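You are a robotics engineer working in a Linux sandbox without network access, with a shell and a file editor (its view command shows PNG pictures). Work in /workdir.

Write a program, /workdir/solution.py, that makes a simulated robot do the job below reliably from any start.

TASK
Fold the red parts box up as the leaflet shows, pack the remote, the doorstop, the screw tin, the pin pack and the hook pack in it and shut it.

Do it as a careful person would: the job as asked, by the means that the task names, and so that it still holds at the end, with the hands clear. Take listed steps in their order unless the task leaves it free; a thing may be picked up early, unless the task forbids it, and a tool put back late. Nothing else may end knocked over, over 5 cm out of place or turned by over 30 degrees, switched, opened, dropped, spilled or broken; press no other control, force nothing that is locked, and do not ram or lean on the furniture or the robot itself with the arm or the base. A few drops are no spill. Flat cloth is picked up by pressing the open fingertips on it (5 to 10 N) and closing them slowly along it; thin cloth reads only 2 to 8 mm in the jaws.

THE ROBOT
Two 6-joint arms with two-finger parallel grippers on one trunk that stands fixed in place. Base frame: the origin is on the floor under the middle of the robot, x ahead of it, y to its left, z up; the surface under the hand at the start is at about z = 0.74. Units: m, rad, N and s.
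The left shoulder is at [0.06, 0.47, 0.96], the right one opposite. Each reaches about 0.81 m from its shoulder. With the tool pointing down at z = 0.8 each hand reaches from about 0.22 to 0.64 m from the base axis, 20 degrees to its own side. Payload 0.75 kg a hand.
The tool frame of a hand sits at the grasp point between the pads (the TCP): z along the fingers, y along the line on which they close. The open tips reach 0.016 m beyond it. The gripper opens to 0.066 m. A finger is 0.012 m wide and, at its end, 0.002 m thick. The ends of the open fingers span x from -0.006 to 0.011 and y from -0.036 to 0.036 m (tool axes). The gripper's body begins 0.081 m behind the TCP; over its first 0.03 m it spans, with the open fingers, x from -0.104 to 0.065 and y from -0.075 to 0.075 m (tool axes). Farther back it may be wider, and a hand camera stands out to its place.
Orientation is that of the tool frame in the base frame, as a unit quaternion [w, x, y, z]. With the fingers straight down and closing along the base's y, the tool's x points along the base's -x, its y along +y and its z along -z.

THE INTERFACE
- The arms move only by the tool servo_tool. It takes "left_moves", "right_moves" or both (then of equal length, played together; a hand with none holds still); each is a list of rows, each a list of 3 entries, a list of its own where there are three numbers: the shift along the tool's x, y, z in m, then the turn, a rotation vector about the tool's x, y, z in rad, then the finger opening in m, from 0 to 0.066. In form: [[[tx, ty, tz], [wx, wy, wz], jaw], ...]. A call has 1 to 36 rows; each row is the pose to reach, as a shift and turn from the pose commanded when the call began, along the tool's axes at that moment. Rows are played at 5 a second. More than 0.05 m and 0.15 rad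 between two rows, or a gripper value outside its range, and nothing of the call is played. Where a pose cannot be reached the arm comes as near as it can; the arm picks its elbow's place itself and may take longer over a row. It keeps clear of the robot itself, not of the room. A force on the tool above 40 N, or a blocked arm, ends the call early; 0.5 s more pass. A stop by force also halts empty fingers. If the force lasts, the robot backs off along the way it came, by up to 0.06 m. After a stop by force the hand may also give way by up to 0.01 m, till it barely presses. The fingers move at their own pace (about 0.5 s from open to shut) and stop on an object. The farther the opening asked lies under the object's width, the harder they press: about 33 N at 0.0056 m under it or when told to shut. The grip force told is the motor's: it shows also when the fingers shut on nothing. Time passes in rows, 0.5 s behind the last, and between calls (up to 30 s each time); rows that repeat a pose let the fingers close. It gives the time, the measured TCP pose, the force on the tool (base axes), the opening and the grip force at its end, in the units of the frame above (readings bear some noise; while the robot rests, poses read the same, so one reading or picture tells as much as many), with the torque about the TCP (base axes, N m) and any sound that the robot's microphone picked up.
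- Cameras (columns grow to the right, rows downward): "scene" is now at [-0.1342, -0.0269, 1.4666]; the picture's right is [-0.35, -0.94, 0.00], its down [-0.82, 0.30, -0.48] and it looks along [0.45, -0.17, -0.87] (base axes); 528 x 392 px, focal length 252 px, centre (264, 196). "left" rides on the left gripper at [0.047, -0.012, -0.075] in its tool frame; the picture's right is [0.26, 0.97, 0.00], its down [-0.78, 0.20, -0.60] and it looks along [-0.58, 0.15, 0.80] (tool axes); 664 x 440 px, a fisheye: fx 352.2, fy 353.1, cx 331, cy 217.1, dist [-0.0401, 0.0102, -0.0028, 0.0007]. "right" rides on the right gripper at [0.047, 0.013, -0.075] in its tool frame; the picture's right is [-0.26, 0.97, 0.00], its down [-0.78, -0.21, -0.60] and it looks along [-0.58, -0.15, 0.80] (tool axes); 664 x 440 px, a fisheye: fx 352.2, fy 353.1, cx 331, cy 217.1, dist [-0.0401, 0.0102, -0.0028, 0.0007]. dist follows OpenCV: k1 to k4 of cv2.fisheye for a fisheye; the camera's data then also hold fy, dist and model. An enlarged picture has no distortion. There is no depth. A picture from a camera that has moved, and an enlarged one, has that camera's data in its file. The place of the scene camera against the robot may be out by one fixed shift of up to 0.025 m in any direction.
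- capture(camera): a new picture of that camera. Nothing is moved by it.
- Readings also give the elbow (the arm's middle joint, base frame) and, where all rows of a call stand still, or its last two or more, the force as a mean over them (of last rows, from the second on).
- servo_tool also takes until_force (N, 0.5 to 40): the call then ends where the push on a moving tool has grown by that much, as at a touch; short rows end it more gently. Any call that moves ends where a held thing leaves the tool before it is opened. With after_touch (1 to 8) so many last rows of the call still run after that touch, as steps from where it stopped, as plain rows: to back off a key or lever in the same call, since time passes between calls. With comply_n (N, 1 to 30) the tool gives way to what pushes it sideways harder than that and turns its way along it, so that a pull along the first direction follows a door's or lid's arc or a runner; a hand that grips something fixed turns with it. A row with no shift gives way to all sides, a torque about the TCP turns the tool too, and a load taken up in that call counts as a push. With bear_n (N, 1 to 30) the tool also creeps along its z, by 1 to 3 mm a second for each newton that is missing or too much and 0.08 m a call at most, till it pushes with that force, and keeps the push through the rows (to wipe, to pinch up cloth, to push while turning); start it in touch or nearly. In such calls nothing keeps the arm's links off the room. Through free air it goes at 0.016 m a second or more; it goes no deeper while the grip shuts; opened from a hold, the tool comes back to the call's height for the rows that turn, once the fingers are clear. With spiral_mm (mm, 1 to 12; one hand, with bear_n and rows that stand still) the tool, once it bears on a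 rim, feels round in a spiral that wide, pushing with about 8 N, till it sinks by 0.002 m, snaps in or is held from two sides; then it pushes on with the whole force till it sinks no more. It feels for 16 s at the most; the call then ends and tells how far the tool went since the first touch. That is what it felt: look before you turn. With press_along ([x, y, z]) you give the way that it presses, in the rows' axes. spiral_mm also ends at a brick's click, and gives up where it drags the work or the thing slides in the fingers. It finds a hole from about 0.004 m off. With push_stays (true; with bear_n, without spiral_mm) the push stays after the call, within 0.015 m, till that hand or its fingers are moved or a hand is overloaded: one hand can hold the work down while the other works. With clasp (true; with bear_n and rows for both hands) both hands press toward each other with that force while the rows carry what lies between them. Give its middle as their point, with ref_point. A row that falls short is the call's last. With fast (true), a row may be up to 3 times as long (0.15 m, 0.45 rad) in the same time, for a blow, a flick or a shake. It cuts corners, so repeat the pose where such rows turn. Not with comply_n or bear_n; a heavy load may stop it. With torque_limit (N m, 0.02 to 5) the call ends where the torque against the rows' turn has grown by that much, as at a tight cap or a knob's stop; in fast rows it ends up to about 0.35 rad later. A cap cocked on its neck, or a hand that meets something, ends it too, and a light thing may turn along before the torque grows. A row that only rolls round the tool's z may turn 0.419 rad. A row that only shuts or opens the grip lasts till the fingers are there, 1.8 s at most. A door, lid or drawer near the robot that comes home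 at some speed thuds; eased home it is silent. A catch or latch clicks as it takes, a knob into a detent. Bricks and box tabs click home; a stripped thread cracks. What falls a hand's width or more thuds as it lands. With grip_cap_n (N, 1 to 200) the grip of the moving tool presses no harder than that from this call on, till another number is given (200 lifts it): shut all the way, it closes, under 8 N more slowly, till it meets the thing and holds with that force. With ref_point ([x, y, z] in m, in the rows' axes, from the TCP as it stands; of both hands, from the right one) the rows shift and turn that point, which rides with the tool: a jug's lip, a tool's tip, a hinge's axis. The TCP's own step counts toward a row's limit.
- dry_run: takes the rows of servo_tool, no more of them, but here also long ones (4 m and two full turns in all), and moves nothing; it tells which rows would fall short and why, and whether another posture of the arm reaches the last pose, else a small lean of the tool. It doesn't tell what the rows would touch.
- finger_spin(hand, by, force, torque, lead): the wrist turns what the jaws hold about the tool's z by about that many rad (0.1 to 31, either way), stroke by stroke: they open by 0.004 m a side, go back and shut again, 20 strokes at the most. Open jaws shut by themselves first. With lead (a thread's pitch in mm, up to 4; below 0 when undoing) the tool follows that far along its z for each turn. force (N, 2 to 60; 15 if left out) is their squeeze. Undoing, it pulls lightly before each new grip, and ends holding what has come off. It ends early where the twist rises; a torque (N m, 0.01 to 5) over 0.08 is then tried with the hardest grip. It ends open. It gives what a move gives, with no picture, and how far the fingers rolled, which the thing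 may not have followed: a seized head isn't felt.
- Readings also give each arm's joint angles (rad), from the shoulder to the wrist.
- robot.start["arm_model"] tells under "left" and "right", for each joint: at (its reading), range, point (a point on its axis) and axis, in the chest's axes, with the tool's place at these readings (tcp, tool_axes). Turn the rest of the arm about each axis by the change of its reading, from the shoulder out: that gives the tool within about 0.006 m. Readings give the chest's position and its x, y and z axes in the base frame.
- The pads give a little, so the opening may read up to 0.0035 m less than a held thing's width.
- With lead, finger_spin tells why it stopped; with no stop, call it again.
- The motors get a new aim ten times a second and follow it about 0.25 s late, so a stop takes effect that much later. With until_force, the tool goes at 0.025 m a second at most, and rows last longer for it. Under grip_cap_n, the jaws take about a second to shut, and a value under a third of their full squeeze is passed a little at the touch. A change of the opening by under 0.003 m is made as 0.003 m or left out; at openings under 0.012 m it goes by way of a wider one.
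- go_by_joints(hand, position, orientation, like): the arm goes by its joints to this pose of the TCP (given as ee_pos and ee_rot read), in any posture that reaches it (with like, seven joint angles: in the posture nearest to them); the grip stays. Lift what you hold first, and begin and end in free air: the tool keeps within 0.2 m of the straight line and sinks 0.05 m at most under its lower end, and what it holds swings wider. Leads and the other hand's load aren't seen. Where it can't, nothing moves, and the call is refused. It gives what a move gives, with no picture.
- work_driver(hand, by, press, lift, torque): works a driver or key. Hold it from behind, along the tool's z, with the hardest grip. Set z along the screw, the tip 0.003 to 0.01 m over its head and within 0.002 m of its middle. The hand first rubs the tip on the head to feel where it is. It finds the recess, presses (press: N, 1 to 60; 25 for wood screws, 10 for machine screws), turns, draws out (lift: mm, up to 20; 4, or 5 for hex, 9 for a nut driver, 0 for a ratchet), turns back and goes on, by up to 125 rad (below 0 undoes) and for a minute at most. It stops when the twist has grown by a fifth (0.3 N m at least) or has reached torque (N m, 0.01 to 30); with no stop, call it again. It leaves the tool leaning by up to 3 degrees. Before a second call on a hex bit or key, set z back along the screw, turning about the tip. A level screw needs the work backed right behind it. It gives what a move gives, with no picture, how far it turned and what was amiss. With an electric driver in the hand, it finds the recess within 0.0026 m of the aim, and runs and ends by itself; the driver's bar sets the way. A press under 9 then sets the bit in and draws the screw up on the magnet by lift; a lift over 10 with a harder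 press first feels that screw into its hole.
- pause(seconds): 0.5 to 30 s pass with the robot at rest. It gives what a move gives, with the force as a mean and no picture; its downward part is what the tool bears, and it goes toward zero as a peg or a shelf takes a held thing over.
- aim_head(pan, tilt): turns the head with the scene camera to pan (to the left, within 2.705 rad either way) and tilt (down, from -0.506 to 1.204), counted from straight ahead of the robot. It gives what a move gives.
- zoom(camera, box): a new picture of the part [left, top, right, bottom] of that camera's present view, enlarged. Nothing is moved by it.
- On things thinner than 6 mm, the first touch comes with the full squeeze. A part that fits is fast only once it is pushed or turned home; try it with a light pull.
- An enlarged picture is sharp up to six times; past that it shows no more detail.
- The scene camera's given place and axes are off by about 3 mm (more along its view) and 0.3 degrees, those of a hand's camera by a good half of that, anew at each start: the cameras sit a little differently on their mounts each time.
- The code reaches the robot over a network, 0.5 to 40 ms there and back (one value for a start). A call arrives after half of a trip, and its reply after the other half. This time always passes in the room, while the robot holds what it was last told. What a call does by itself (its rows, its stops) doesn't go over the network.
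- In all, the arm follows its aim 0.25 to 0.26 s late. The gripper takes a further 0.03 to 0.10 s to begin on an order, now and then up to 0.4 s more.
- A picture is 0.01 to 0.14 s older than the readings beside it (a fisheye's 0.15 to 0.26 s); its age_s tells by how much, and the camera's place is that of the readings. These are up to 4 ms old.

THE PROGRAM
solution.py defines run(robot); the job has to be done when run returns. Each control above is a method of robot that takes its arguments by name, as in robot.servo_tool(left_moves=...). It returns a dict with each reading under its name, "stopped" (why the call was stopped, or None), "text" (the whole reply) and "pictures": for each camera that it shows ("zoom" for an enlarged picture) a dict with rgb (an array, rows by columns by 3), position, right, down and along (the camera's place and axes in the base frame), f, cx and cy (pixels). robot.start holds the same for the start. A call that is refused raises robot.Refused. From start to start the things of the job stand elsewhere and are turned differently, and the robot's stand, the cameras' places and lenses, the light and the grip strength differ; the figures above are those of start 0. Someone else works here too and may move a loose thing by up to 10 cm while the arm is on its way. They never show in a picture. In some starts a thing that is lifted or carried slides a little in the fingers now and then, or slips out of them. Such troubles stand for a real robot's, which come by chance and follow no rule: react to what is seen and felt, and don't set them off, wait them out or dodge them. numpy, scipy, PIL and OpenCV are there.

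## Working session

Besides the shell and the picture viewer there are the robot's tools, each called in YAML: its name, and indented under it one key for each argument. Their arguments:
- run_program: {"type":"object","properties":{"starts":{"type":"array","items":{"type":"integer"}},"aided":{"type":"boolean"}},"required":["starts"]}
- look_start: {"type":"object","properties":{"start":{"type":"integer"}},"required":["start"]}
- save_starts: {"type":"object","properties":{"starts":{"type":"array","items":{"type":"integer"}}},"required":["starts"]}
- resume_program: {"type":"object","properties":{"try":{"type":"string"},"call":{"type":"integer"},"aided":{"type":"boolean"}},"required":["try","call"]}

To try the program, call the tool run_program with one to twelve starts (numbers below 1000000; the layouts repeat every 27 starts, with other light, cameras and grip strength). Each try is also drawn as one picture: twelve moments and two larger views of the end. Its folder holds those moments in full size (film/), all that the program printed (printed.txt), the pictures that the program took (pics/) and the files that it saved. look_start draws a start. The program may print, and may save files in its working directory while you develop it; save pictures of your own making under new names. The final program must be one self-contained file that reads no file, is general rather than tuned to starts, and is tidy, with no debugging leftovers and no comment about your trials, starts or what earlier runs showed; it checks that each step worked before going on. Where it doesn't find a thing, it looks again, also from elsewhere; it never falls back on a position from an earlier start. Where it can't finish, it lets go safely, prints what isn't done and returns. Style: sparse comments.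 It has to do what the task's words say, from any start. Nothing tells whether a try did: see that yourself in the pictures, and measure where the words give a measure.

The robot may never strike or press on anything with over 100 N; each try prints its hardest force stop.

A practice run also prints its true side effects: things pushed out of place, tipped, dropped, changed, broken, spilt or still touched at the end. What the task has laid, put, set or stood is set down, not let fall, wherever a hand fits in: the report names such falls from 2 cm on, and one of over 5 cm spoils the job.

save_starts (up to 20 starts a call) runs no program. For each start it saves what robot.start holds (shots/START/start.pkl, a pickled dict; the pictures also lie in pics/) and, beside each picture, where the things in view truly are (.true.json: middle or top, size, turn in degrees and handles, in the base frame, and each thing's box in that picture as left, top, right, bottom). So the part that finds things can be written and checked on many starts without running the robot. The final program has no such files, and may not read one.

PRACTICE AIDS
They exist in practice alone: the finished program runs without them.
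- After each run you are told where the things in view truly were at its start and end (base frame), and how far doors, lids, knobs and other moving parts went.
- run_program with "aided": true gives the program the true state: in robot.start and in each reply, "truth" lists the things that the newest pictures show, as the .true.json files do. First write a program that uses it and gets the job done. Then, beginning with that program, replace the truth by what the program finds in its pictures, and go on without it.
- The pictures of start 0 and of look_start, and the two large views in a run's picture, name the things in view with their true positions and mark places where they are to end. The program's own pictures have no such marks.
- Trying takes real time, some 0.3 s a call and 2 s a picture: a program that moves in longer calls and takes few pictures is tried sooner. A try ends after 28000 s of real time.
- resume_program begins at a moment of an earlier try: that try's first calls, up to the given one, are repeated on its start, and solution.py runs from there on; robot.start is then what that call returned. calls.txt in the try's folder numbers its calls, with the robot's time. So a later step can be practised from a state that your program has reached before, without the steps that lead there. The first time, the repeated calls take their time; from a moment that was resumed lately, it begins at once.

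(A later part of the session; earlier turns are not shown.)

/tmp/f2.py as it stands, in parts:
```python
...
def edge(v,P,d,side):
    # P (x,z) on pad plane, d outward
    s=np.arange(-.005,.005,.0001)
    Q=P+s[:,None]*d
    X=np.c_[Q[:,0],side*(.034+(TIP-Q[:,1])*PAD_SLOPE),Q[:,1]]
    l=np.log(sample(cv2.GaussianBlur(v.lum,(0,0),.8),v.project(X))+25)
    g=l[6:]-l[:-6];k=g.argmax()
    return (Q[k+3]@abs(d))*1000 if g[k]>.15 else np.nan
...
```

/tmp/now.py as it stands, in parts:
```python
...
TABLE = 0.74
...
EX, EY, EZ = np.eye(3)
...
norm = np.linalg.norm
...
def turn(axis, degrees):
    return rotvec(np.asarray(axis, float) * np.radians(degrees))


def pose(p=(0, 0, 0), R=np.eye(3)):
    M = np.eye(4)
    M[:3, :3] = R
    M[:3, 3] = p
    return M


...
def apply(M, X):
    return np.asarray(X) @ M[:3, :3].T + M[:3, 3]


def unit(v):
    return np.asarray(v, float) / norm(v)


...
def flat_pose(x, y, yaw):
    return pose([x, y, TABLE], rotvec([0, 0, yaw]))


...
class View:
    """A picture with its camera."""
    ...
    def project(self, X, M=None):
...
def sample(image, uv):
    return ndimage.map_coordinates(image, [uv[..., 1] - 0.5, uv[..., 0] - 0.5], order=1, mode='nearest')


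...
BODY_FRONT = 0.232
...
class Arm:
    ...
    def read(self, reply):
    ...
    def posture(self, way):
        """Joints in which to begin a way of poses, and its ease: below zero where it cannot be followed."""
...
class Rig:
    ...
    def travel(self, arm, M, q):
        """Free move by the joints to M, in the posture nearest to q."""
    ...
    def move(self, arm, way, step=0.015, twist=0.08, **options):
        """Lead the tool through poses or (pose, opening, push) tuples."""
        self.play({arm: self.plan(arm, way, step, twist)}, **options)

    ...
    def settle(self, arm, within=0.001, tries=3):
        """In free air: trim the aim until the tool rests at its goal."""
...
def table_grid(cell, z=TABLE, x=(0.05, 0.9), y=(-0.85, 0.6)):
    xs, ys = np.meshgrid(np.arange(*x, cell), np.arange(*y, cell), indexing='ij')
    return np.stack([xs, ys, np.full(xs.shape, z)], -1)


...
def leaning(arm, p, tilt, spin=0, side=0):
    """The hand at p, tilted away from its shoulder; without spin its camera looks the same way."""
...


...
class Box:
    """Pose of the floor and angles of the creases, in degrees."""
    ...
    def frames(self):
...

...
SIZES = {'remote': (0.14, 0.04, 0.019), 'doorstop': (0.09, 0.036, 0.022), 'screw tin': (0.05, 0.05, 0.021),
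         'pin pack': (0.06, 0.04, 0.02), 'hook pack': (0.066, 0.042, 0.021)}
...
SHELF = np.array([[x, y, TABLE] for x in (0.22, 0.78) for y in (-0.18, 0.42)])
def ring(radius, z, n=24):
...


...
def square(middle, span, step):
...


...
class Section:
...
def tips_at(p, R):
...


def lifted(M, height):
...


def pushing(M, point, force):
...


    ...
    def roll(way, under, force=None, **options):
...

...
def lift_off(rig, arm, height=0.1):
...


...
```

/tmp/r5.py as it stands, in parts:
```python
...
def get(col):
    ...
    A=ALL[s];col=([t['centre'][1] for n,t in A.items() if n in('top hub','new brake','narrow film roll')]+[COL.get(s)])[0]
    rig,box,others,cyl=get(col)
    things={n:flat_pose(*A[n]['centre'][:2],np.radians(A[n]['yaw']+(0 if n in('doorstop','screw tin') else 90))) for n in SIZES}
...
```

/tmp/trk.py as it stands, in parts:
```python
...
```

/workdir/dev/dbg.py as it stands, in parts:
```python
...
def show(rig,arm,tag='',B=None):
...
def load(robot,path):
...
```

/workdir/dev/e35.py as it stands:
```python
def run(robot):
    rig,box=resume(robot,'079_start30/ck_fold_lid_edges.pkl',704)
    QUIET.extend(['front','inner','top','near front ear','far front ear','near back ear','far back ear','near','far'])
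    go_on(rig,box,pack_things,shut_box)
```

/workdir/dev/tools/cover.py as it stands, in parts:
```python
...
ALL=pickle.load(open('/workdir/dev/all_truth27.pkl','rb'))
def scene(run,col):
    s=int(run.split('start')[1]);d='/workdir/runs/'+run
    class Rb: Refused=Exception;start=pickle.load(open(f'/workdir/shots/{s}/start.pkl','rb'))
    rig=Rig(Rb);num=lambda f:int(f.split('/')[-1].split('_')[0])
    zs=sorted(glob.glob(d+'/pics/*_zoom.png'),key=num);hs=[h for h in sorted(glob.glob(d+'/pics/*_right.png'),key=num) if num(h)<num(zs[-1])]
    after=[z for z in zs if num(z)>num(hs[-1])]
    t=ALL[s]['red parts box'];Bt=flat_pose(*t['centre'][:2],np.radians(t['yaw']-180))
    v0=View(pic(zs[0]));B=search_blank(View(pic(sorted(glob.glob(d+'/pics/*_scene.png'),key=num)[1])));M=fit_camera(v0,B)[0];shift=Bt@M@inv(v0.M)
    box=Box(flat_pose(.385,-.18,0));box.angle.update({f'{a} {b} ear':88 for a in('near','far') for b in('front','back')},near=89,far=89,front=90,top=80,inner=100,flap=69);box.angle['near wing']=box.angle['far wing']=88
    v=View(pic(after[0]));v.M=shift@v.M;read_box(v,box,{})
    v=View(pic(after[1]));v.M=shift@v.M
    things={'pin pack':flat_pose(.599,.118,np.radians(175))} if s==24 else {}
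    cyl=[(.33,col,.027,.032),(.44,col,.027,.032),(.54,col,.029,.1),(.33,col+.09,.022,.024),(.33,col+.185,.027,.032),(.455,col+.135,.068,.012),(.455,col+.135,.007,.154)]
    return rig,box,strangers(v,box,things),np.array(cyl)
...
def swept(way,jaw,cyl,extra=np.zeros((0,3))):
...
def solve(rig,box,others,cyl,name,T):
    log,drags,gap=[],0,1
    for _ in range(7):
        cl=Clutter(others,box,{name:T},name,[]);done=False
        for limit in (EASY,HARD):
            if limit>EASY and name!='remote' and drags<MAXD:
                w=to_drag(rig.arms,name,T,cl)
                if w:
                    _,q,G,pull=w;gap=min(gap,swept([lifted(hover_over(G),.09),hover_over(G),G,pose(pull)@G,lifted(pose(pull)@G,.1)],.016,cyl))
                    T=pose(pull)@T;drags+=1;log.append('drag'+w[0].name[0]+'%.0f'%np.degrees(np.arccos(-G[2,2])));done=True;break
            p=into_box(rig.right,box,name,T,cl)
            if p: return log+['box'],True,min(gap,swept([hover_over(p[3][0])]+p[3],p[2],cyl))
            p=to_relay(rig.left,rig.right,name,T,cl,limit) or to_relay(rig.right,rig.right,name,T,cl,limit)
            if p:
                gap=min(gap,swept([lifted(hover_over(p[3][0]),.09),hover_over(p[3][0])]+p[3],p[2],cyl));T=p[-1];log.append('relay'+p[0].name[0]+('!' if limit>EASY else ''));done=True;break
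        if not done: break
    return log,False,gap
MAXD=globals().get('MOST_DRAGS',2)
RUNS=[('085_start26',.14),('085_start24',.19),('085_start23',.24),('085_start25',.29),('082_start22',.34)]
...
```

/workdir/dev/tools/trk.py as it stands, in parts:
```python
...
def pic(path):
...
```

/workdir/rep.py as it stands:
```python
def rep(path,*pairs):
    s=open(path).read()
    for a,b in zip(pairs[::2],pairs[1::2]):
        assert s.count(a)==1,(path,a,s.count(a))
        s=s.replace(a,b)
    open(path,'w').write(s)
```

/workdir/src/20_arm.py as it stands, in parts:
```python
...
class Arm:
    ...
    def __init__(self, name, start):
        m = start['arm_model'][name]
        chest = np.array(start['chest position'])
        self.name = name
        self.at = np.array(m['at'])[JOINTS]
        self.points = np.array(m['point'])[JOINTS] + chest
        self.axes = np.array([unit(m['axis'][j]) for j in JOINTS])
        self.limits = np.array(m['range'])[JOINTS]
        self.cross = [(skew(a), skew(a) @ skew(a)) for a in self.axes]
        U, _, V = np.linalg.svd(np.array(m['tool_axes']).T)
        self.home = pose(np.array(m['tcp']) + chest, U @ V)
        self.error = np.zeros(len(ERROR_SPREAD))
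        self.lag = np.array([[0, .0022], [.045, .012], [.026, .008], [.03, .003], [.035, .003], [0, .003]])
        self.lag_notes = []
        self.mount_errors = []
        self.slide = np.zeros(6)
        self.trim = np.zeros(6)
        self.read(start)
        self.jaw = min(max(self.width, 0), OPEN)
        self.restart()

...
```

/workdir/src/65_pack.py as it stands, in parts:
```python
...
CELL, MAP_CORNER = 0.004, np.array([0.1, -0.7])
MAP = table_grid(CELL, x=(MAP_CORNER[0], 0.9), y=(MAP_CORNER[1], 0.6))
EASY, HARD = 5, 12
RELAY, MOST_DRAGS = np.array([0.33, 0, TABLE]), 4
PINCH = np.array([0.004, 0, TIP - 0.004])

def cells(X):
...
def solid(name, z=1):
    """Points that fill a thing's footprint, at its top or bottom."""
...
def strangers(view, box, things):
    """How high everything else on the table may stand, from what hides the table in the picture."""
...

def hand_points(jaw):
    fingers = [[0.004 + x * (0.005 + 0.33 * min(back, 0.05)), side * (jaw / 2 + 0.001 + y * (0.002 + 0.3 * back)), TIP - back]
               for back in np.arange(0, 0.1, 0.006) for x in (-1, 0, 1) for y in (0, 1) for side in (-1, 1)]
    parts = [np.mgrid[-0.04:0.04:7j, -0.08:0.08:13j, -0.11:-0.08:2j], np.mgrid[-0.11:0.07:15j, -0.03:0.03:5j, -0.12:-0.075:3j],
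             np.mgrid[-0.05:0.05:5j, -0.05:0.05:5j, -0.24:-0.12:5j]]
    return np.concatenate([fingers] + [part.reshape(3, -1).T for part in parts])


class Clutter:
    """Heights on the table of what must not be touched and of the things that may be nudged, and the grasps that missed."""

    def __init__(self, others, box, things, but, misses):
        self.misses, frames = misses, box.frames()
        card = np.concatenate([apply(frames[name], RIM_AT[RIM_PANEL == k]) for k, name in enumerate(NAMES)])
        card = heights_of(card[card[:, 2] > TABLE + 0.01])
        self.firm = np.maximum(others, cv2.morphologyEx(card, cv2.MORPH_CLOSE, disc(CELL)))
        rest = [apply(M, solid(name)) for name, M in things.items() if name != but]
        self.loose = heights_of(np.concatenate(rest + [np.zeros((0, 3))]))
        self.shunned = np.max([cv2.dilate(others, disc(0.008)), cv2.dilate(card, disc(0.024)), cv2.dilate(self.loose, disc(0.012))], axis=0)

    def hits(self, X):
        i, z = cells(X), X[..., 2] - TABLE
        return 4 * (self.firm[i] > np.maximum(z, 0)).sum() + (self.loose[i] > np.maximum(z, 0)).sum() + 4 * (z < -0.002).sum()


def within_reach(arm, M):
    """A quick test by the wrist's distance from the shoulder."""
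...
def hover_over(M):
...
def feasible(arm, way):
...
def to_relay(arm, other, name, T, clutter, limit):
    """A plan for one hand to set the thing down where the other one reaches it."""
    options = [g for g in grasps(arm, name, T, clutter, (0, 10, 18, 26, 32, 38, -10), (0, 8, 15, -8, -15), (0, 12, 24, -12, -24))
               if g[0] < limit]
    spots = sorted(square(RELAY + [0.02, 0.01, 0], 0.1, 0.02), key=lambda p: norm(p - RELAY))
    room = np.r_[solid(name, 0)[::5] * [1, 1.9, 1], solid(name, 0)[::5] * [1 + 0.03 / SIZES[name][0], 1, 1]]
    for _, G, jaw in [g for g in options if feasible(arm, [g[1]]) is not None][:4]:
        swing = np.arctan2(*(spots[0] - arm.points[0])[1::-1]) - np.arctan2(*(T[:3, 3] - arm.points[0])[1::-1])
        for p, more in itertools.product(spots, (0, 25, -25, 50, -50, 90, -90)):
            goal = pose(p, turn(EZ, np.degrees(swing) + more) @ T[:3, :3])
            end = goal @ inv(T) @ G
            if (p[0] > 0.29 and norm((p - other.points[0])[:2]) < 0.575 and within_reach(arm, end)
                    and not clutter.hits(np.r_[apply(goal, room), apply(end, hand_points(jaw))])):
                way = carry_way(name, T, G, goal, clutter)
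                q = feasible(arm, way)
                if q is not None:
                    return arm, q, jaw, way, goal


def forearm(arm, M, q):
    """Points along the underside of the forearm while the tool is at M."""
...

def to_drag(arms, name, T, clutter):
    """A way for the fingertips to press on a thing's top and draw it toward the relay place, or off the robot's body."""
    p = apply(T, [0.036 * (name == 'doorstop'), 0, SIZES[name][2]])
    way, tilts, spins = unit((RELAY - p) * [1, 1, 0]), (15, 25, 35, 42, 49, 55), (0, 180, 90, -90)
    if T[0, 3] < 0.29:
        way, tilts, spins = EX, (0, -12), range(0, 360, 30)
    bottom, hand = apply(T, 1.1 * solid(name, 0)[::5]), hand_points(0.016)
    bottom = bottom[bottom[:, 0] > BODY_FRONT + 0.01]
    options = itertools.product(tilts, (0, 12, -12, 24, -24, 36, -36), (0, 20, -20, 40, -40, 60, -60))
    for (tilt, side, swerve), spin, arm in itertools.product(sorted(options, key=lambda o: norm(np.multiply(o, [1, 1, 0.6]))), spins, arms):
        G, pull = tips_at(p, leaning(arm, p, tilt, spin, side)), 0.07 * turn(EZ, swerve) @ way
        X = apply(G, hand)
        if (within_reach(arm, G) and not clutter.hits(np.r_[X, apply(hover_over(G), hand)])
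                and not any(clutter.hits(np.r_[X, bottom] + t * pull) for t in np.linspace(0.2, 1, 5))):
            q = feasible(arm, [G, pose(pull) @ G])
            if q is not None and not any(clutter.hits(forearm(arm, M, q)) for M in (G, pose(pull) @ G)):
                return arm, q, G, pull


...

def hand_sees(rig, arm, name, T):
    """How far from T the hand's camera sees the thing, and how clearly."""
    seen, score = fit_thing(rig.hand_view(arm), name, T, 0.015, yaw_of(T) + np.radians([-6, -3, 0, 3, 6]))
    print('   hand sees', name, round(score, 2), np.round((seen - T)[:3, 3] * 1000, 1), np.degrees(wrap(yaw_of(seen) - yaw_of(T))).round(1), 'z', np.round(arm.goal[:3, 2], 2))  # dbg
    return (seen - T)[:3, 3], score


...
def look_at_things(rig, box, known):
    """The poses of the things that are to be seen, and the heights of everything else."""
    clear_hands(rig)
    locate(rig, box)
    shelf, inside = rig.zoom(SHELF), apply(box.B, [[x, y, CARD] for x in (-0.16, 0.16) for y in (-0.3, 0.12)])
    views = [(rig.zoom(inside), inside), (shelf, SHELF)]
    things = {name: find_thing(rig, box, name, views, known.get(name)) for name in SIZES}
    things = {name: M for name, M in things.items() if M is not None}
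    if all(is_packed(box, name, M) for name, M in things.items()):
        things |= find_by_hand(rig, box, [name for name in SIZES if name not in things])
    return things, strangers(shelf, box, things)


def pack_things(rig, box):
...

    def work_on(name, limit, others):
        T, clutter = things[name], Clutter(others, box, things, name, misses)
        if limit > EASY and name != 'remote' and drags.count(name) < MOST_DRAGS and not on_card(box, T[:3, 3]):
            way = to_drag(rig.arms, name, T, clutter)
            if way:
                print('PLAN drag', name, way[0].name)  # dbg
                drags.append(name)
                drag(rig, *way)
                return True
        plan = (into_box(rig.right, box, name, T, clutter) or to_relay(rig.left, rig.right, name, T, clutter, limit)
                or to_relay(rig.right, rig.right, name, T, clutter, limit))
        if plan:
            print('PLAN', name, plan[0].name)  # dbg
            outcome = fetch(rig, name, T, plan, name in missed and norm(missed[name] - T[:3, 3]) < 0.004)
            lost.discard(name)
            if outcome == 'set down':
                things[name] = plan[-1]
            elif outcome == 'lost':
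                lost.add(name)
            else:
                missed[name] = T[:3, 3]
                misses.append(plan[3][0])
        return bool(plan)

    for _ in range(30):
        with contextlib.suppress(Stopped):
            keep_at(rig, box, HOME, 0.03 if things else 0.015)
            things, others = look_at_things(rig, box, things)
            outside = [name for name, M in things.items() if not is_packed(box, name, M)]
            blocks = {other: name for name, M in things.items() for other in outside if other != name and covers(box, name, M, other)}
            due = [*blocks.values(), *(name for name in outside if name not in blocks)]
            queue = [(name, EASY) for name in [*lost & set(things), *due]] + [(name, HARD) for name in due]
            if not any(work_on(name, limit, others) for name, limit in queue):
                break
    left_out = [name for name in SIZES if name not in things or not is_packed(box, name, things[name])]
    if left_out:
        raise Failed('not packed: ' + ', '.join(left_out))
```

View /tmp/m.png

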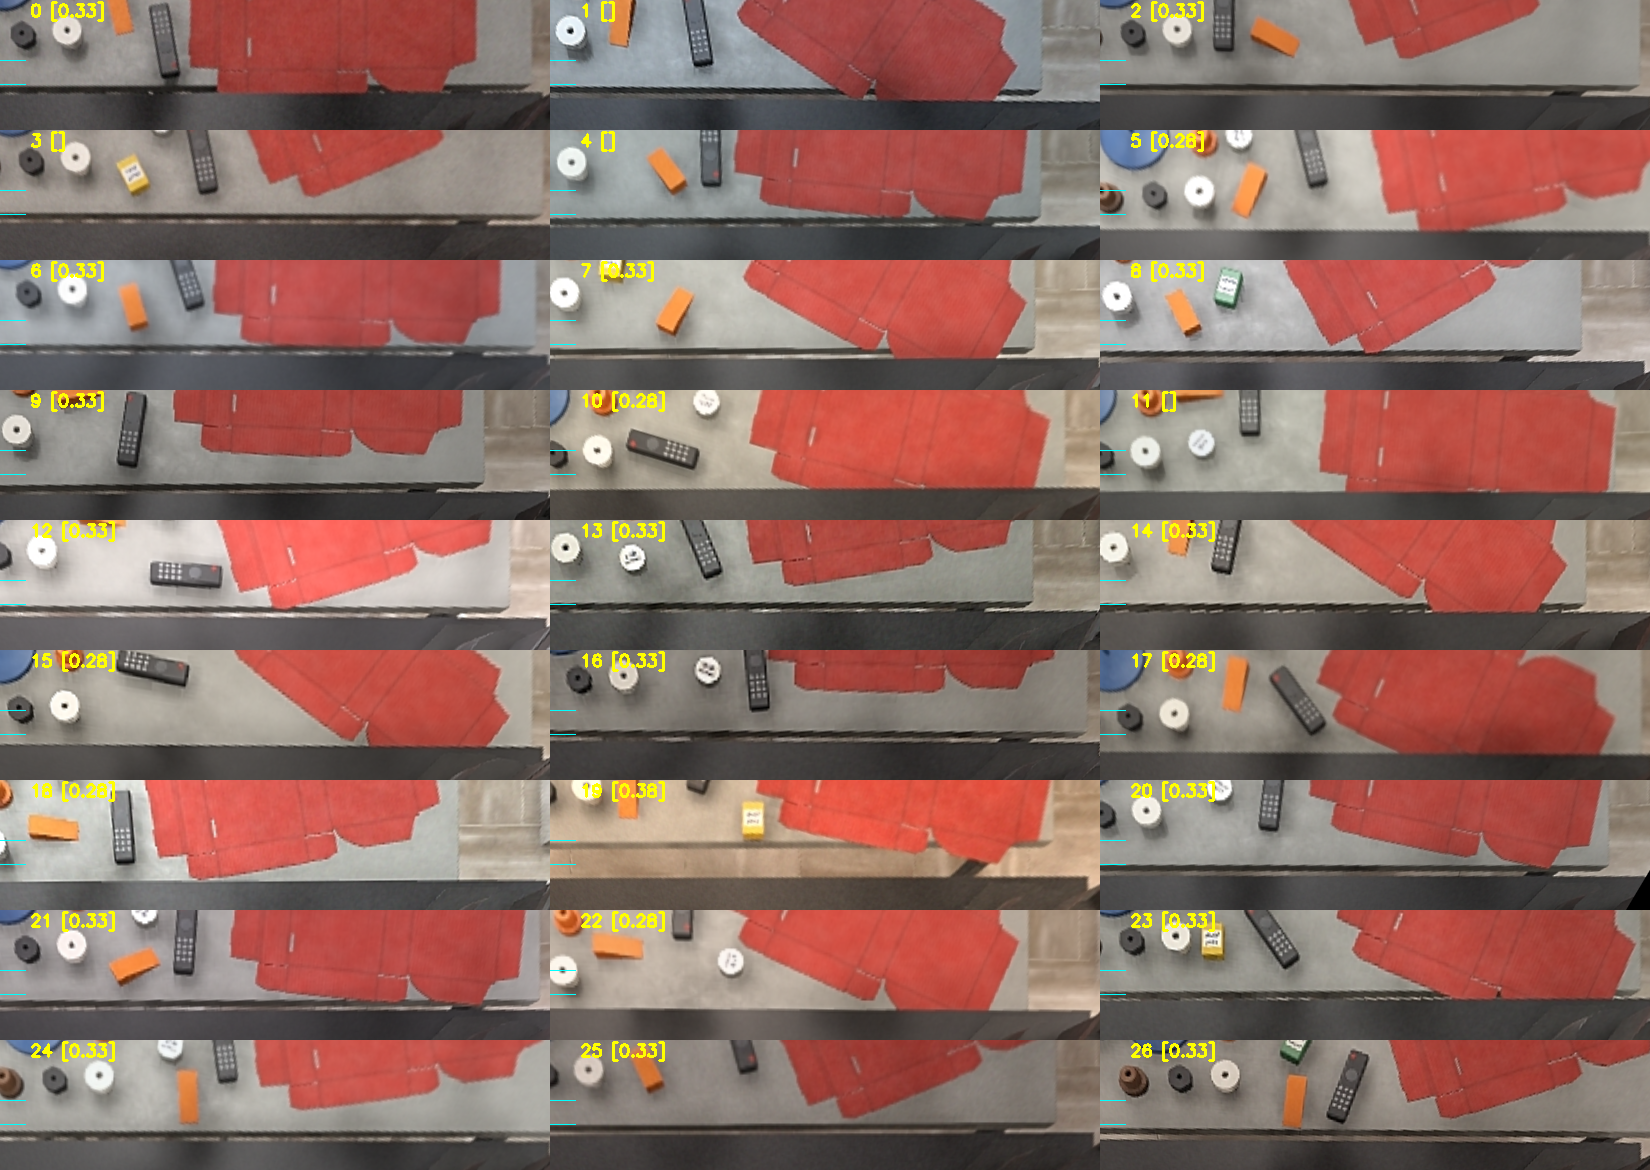

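```bash
cd /workdir && cat > /tmp/r7.py <<'E'
import sys
__name__='x'
exec(open('/workdir/dev/tools/cover.py').read())
num=lambda f:int(f.split('/')[-1].split('_')[0])
def profile(view):
    grid=table_grid(0.002,x=(0.21,0.42),y=(-0.1,0.4))
    light=np.log(sample(view.lum,view.project(grid))+5)
    return grid[2:-1,0,0],np.percentile(light[3:]-light[:-3],35,axis=1)
for d in sorted(glob.glob('/workdir/runs/0[78][0-9]_start*')):
    if not os.path.exists(d+'/ck_fold_lid_edges.pkl'): continue
    s=int(d.split('start')[1]);rig,x=load(Dummy,d+'/ck_fold_lid_edges.pkl')
    zs=sorted(glob.glob(d+'/pics/*_zoom.png'),key=num);res=[]
    for z in zs:
        j=json.load(open(z.replace('.png','.json')))
        v=View.__new__(View);U,_,V=np.linalg.svd(np.c_[j['right'],j['down'],j['along']]);v.M=rig.scene_shift@pose(j['position'],U@V);v.f=np.array([j['f']]*2);v.c=np.array([j['cx'],j['cy']]);v.k=None
        uv=v.project(SHELF)
        if uv.min()>-3 and (uv.max(0)<[531,395]).all() and np.ptp(uv,axis=0).max()>350:
            v=View(pic(z));v.M=rig.scene_shift@v.M;xs,r=profile(v);k=np.flatnonzero(r>.06)
            res.append((xs[k.max()] if len(k) else 0,r.max(),r[k.max()+4:].max() if len(k) else r.max()))
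    hub=[t['centre'][0] for n,t in ALL[s%27].items() if n in('top hub','tension knob')][:1]
    if res: r=np.array(res);print(d.split('/')[-1],hub,len(r),'edge %.3f..%.3f peak %.2f.. beyond %.3f'%(r[:,0].min(),r[:,0].max(),r[:,1].min(),r[:,2].max()))
E
python3 /tmp/r7.py; cat > /tmp/r8.py <<'E'
import sys
__name__='x'
exec(open('/workdir/dev/tools/cover.py').read())
num=lambda f:int(f.split('/')[-1].split('_')[0])
d='/workdir/runs/088_start24';rig,x=load(Dummy,d+'/ck_fold_lid_edges.pkl');L,R=rig.arms
box=Box(None);box.__dict__.update(x['box']);box.B=flat_pose(.392,-.18,0)
zs=sorted(glob.glob(d+'/pics/*_zoom.png'),key=num);v=View(pic(zs[-7]));v.M=rig.scene_shift@v.M
T=flat_pose(.609,.121,np.radians(176));others=strangers(v,box,{'pin pack':T});cl=Clutter(others,box,{'pin pack':T},'pin pack',[])
cyl=np.array([(.55,.193,.029,.1),(.45,.193,.027,.032),(.465,.328,.007,.154)])
if len(sys.argv)>1:
  im=cv2.applyColorMap(np.clip(cl.firm*1700,0,255).astype(np.uint8),cv2.COLORMAP_JET);im[cells(apply(T,solid('pin pack')))]=255;im[cells(ring(.029,0,60)+[.55,.193,0])]=0
  cv2.imwrite('/tmp/m.png',cv2.resize(im[::-1,::-1][30:130,40:190],None,fx=6,fy=6,interpolation=0));print(cl.firm.max(),cl.firm[cells(np.array([.55,.193]))],np.round(L.error*1000))
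  p=apply(T,[0,0,.02]);way=unit((RELAY-p)*[1,1,0]);hand=hand_points(.016);bottom=apply(T,1.1*solid('pin pack',0)[::5]);rows=[]
  for tilt,side,spin in itertools.product((15,25,30,35,42,49,55),(0,12,-12,24,-24,30,-30,36,-36,44,-44),range(0,360,45)):
    G=tips_at(p,leaning(L,p,tilt,spin,side))
    if not within_reach(L,G): continue
    X=apply(G,hand);h0=cl.hits(np.r_[X,apply(hover_over(G),hand)])
    h,sw=min((sum(cl.hits(np.r_[X,bottom]+t*.07*turn(EZ,sw)@way) for t in np.linspace(.2,1,5)),sw) for sw in (0,20,-20,40,-40,60,-60))
    if h0+h<30:
        pull=.07*turn(EZ,sw)@way;w=[G,pose(pull)@G];e=L.posture([lifted(hover_over(G),0.09),hover_over(G)]+w+[lifted(w[-1],.09)])[1]
        rows.append((h0+h,tilt,side,spin,sw,round(e,2),round(L.posture([G])[1],2),round(swept([hover_over(G)]+w,.016,cyl),3)))
  for r in sorted(rows)[:28]: print(*r)
E
python3 /tmp/r8.py 1
```

```text
070_start2 [0.33] 10 edge 0.240..0.240 peak 1.05.. beyond 0.014
070_start6 [0.33] 10 edge 0.254..0.254 peak 0.54.. beyond 0.014
070_start7 [0.33] 12 edge 0.244..0.244 peak 0.87.. beyond 0.015
076_start0 [0.33] 10 edge 0.230..0.232 peak 0.98.. beyond 0.010
076_start13 [0.33] 10 edge 0.244..0.244 peak 0.85.. beyond 0.012
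076_start9 [0.33] 13 edge 0.250..0.250 peak 1.01.. beyond 0.011
077_start37 [0.28] 10 edge 0.224..0.224 peak 0.43.. beyond 0.010
077_start39 [0.33] 11 edge 0.250..0.250 peak 0.91.. beyond 0.012
077_start42 [0.28] 11 edge 0.226..0.226 peak 0.49.. beyond 0.008
077_start45 [0.28] 12 edge 0.232..0.232 peak 0.45.. beyond 0.008
079_start28 [] 12 edge 0.248..0.248 peak 0.94.. beyond 0.013
079_start30 [] 8 edge 0.248..0.248 peak 0.63.. beyond 0.007
079_start32 [0.28] 12 edge 0.216..0.216 peak 0.45.. beyond 0.012
079_start35 [0.33] 11 edge 0.248..0.248 peak 0.77.. beyond 0.012
081_start38 [] 10 edge 0.236..0.236 peak 0.41.. beyond 0.011
081_start41 [0.33] 14 edge 0.246..0.246 peak 0.90.. beyond 0.011
081_start43 [0.33] 9 edge 0.246..0.248 peak 1.00.. beyond 0.012
081_start44 [0.28] 11 edge 0.226..0.226 peak 0.52.. beyond 0.008
088_start19 [0.38] 9 edge 0.294..0.296 peak 0.40.. beyond 0.005
088_start24 [0.33] 6 edge 0.256..0.256 peak 0.91.. beyond 0.016
088_start4 [] 12 edge 0.242..0.242 peak 0.85.. beyond 0.024
0.19999998807907104 0.12999999523162842 [-11.  -3. -10.  31. -20.  23.  -0.  -1.   0.  -1.  -1.  -6.   1.   2.  -2.  -2.   5.   1.  -1.  -9.  -8.   3.]
0 15 30 180 0 -0.14 -0.19 0.009
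0 15 30 270 -20 -0.13 -0.16 0.007
0 15 36 180 -20 -0.14 -0.21 0.017
0 25 44 0 0 0.03 0.03 0.016
0 25 44 90 -20 0.05 0.05 0.012
0 25 44 315 -20 0.03 0.03 0.01
4 15 24 0 20 -0.11 -0.15 0.001
4 25 36 0 40 -0.15 0.09 0.009
4 25 36 270 0 0.1 0.1 0.007
4 30 44 90 20 0.11 0.12 0.008
4 30 44 315 -20 0.1 0.1 0.004
8 15 24 315 20 -0.11 -0.15 0.002
8 15 30 90 0 -0.13 -0.15 0.004
8 15 30 225 20 -0.13 -0.15 0.007
8 25 30 0 60 -0.22 0.13 0.003
8 25 36 90 20 0.11 0.11 0.003
8 25 36 315 0 0.09 0.09 -0.001
8 25 44 45 -20 0.04 0.04 0.007
8 25 44 180 20 -0.23 -0.27 0.007
8 30 44 0 20 0.09 0.1 0.008
12 15 24 90 20 -0.13 -0.12 0.003
12 15 24 180 20 -0.14 -0.18 0.001
12 15 24 270 0 -0.12 -0.13 0.001
12 15 30 45 40 -0.11 -0.16 0.005
12 30 44 45 20 0.1 0.11 0.001
12 35 44 90 40 0.06 0.17 0.004
12 35 44 315 0 0.15 0.15 -0.001
16 25 36 180 60 -0.22 -0.26 0.007
```

View /tmp/m.png

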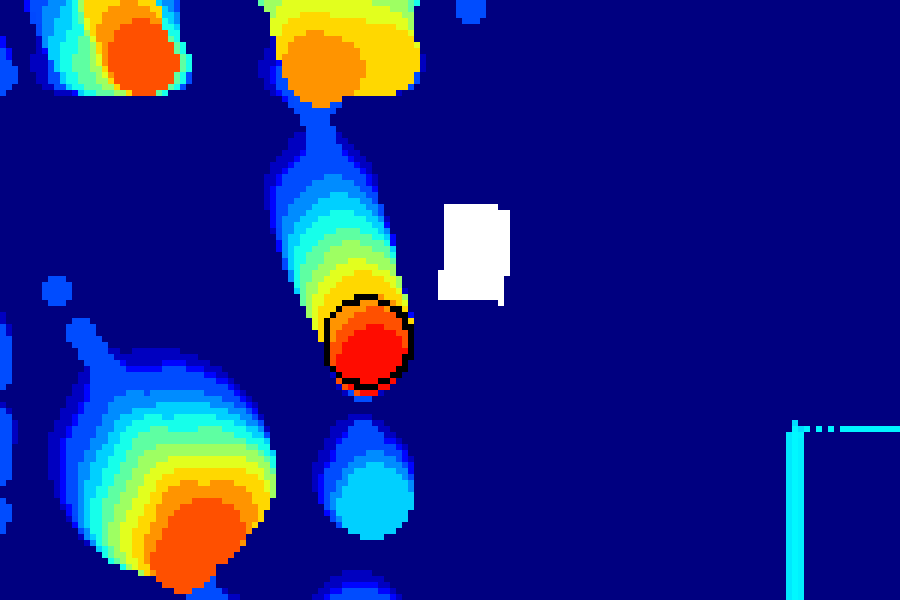

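```bash
cd /workdir && python3 - <<'E'
from rep import rep
s=open('src/65_pack.py').read()
a=s.index('def to_drag'); b=s.index('def hand_sees(')
new='''def drag_poses(arms, name, T):
    """Poses of the shut fingertips on a thing's top, the most upright and central first."""
    top = apply(T, [0.036 * (name == 'doorstop'), 0, SIZES[name][2]])
    tilts = (0, -12) if T[0, 3] < 0.29 else (15, 22, 28, 35, 42, 49, 55)
    options = itertools.product(tilts, (0, 12, -12, 24, -24, 34, -34, 44, -44), (0,) if name == 'doorstop' else (0, 0.009))
    for tilt, side, off in sorted(options, key=lambda o: np.hypot(*o[:2]) + 900 * o[2]):
        for p, spin, arm in itertools.product(top + ring(off, 0, 4 if off else 1), (0, 180, 90, -90, 45, -45, 135, -135), arms):
            G = tips_at(p, leaning(arm, p, tilt, spin, side))
            if within_reach(arm, G):
                yield arm, G


def to_drag(arms, name, T, clutter):
    """A way for the fingertips to press on a thing's top and draw it toward the relay place, or off the robot's body."""
    way = EX if T[0, 3] < 0.29 else unit((clutter.relay - T[:3, 3]) * [1, 1, 0])
    bottom, hand = apply(T, 1.1 * solid(name, 0)[::5]), hand_points(DRAG_JAW)

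    def clear(X, pull):
        return not any(clutter.hits(X + t * pull) for t in np.linspace(0.2, 1, 5))
    pulls = [0.07 * turn(EZ, swerve) @ way for swerve in (0, 20, -20, 40, -40, 60, -60)]
    pulls = [pull for pull in pulls if clutter.bears(T[:3, 3] + pull) and clear(bottom[bottom[:, 0] > BODY_FRONT + 0.01], pull)]
    for arm, G in drag_poses(arms, name, T):
        X = apply(G, hand)
        if not clutter.hits(X) and not clutter.hits(apply(hover_over(G), hand)):
            for pull in itertools.islice((pull for pull in pulls if clear(X, pull)), 2):
                q = feasible(arm, [G, pose(pull) @ G])
                if q is not None and not any(clutter.hits(forearm(arm, M, q)) for M in (G, pose(pull) @ G)):
                    return arm, q, G, pull


def drag(rig, arm, q, G, pull):
    rig.travel(arm, lifted(hover_over(G), 0.09), q)
    rig.move(arm, [(hover_over(G), DRAG_JAW), lifted(G, 0.008)], grip_cap_n=200)
    rig.settle(arm, 0.002, 2)
    way = [G, G, pose(pull) @ G]
    rig.move(arm, [(M, DRAG_JAW, pushing(M, M[:3, 3], 2 * unit(pull) * (k > 1) - 7 * EZ)) for k, M in enumerate(way)], step=0.007)
    show(rig, arm, 'dragged')  # dbg
    lift_off(rig, arm)


'''
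open('src/65_pack.py','w').write(s[:a]+new+s[b:])
rep('src/65_pack.py',"RELAY, MOST_DRAGS = np.array([0.33, 0, TABLE]), 4\n","DRAG_JAW, MOST_DRAGS = 0.004, 4\n",
"def hand_points(jaw):",'''def table_edge(view):
    """How far ahead the table begins, or comes out from under the robot."""
    grid = table_grid(0.002, x=(0.21, 0.42), y=(-0.1, 0.4))
    light = np.log(sample(view.lum, view.project(grid)) + 5)
    rise = np.percentile(light[3:] - light[:-3], 35, axis=1)
    return grid[2:-1, 0, 0][rise > 0.1].max(initial=0.21)


def hand_points(jaw):''',
'''    def __init__(self, others, box, things, but, misses):
        self.misses, frames = misses, box.frames()
''','''    def __init__(self, others, edge, box, things, but, misses):
        self.edge, self.misses, frames = edge, misses, box.frames()
        self.relay = np.array([max(0.33, edge + 0.055), 0, TABLE])
''',
'''    def hits(self, X):''','''    def bears(self, p):
        """Whether a thing with its middle at p lies safely on the table."""
        return p[0] > max(self.edge + 0.05, 0.29)

    def hits(self, X):''',
"sorted(square(RELAY + [0.02, 0.01, 0], 0.1, 0.02), key=lambda p: norm(p - RELAY))","sorted(filter(clutter.bears, square(clutter.relay + [0.02, 0.01, 0], 0.1, 0.02)), key=lambda p: norm(p - clutter.relay))",
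"if (p[0] > 0.29 and norm((p - other.points[0])[:2]) < 0.575","if (norm((p - other.points[0])[:2]) < 0.575",
'''"""The poses of the things that are to be seen, and the heights of everything else."""''','''"""The poses of the things that are to be seen, the heights of everything else, and the table's edge."""''',
"return things, strangers(shelf, box, things)","return things, strangers(shelf, box, things), table_edge(shelf)",
"def work_on(name, limit, others):","def work_on(name, limit, others, edge):",
"Clutter(others, box, things, name, misses)","Clutter(others, edge, box, things, name, misses)",
"things, others = look_at_things","things, *scene = look_at_things",
"work_on(name, limit, others) for","work_on(name, limit, *scene) for")
rep('dev/tools/cover.py',"Clutter(others,box,","Clutter(others,EDGE_X,box,","MAXD=globals()","EDGE_X=.245\nMAXD=globals()","swept([lifted(hover_over(G),.09),hover_over(G),G,pose(pull)@G,lifted(pose(pull)@G,.1)],.016,cyl)","swept([lifted(hover_over(G),.09),hover_over(G),G,pose(pull)@G,lifted(pose(pull)@G,.1)],DRAG_JAW,cyl)")
rep('/tmp/r5.py',"Clutter(others,box,","Clutter(others,hubx-.085,box,","rig,box,others,cyl=get(col)","hubx=([t['centre'][0] for n,t in A.items() if n in('top hub','tension knob')]+[.33])[0];rig,box,others,cyl=get(col);dx=hubx-.33;cyl=cyl+[dx,0,0,0];others=np.maximum(np.roll(others*(MAP[...,0]>.26),int(round(dx/CELL)),0),.05*(MAP[...,0]<BODY_FRONT+.01)).astype(np.float32)",".016,cyl","DRAG_JAW,cyl")
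rep('/tmp/r8.py',"Clutter(others,box,","Clutter(others,table_edge(v),box,")
open('/tmp/r8.py','a').write('''
if len(sys.argv)==1:
  for dx,dy in itertools.product((-.008,0,.008,.016),(0,.006,.012)):
    t0=time.time();log,ok,gap=solve(rig,box,others,cyl,'pin pack',pose([dx,dy,0])@T);print(dx,dy,log,ok,round(gap,3),'%.0f s'%(time.time()-t0))
''')
E
export OMP_NUM_THREADS=1 OPENBLAS_NUM_THREADS=1; (python3 /tmp/r8.py > /tmp/c2.txt 2>&1; python3 /tmp/r5.py $(seq 0 3 26) > /tmp/c0.txt 2>&1 ) &  python3 /tmp/r5.py $(seq 1 3 26) $(seq 2 3 26) > /tmp/c1.txt 2>&1; wait; cat /tmp/c2.txt; sort -n /tmp/c0.txt /tmp/c1.txt; grep -n "CHECKPOINT" runs/088_start24/printed.txt runs/088_start19/printed.txt | tail -12
```

```text
-0.008 0 ['dragl28', 'relayl', 'box'] True 0.009 1 s
-0.008 0.006 ['dragl37', 'relayl', 'box'] True 0.016 2 s
-0.008 0.012 ['dragl40', 'relayl', 'box'] True 0.005 2 s
0 0 ['dragl40', 'relayl', 'box'] True 0.007 1 s
0 0.006 ['dragl40', 'relayl', 'box'] True 0.008 1 s
0 0.012 ['dragl40', 'relayl', 'box'] True 0.005 1 s
0.008 0 ['dragl40', 'relayl', 'box'] True 0.002 1 s
0.008 0.006 ['dragl51', 'relayl', 'box'] True 0.011 2 s
0.008 0.012 ['dragl48', 'relayl', 'box'] True 0.009 1 s
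0.016 0 ['dragl43', 'relayl', 'box'] True 0.002 1 s
0.016 0.006 [] False 1 2 s
0.016 0.012 [] False 1 1 s
0 0.24 ok doo:l scr:l hoo:l pin:DRAGr22 pin:l gap 0.016
1 0.34 ok rem:l doo:l scr:l pin:l hoo:l gap -0.005
2 0.24 ok rem:l scr:l pin:l hoo:l gap 0.008
3 0.24 ok doo:l pin:l hoo:r gap 0.009
4 0.34 ok rem:l doo:l scr:l pin:l hoo:l gap 0.051
5 0.19 ok doo:l scr:l pin:l hoo:DRAGr28 hoo:l gap 0.009
6 0.24 ok doo:l scr:l pin:l hoo:l gap 0.006
7 0.34 ok rem:l doo:l scr:l pin:l hoo:l gap -0.001
8 0.34 ok rem:l doo:l scr:l pin:l hoo:l gap -0.006
9 0.34 ok rem:l doo:l scr:l pin:l hoo:l gap 0.039
10 0.29 ok rem:l doo:l pin:l hoo:l gap 0.010
11 0.29 ok rem:l doo:l scr:l pin:l gap 0.029
12 0.29 ok doo:l pin:l hoo:DRAGr28 hoo:l gap 0.021
13 0.34 ok doo:l scr:l pin:l hoo:l gap 0.018
14 0.34 ok rem:l doo:l scr:l pin:l hoo:DRAGl22 hoo:l gap 0.042
15 0.24 ok doo:l scr:l pin:l hoo:l gap 0.008
16 0.24 ok doo:l pin:l hoo:r gap 0.001
17 0.24 ok doo:l scr:l pin:l hoo:r gap 0.028
18 0.39 ok rem:l doo:l scr:l pin:l hoo:l gap 0.037
19 0.29 DEAD ['hook pack'] scr:l rem:l doo:l hoo:l hoo:l hoo:l hoo:l hoo:l hoo:l hoo:l hoo:l hoo:l hoo:l hoo:l hoo:l hoo:l hoo:l hoo:l hoo:l hoo:l hoo:l gap 0.007
20 0.29 ok doo:l scr:l pin:l hoo:DRAGl28 hoo:l gap 0.004
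21 0.24 ok doo:l scr:l pin:l hoo:l gap 0.011
22 0.34 ok doo:l rem:l pin:l hoo:l gap 0.011
23 0.24 ok doo:l scr:l pin:l hoo:DRAGl28 hoo:l gap 0.006
24 0.19 ok hoo:r pin:DRAGl28 pin:l gap 0.005
25 0.29 ok doo:l scr:l pin:l hoo:l gap 0.014
26 0.14 ok pin:r scr:DRAGl28 scr:l gap 0.022
runs/088_start24/printed.txt:3:CHECKPOINT survey call 64
runs/088_start24/printed.txt:64:CHECKPOINT raise_sides call 184
runs/088_start24/printed.txt:77:CHECKPOINT fold_ears call 233
runs/088_start24/printed.txt:135:CHECKPOINT front call 347
runs/088_start24/printed.txt:169:CHECKPOINT lock_front call 438
runs/088_start24/printed.txt:244:CHECKPOINT fold_lid_edges call 598
runs/088_start19/printed.txt:3:CHECKPOINT survey call 64
runs/088_start19/printed.txt:70:CHECKPOINT raise_sides call 193
runs/088_start19/printed.txt:83:CHECKPOINT fold_ears call 242
runs/088_start19/printed.txt:149:CHECKPOINT front call 363
runs/088_start19/printed.txt:172:CHECKPOINT lock_front call 403
runs/088_start19/printed.txt:231:CHECKPOINT fold_lid_edges call 530
```

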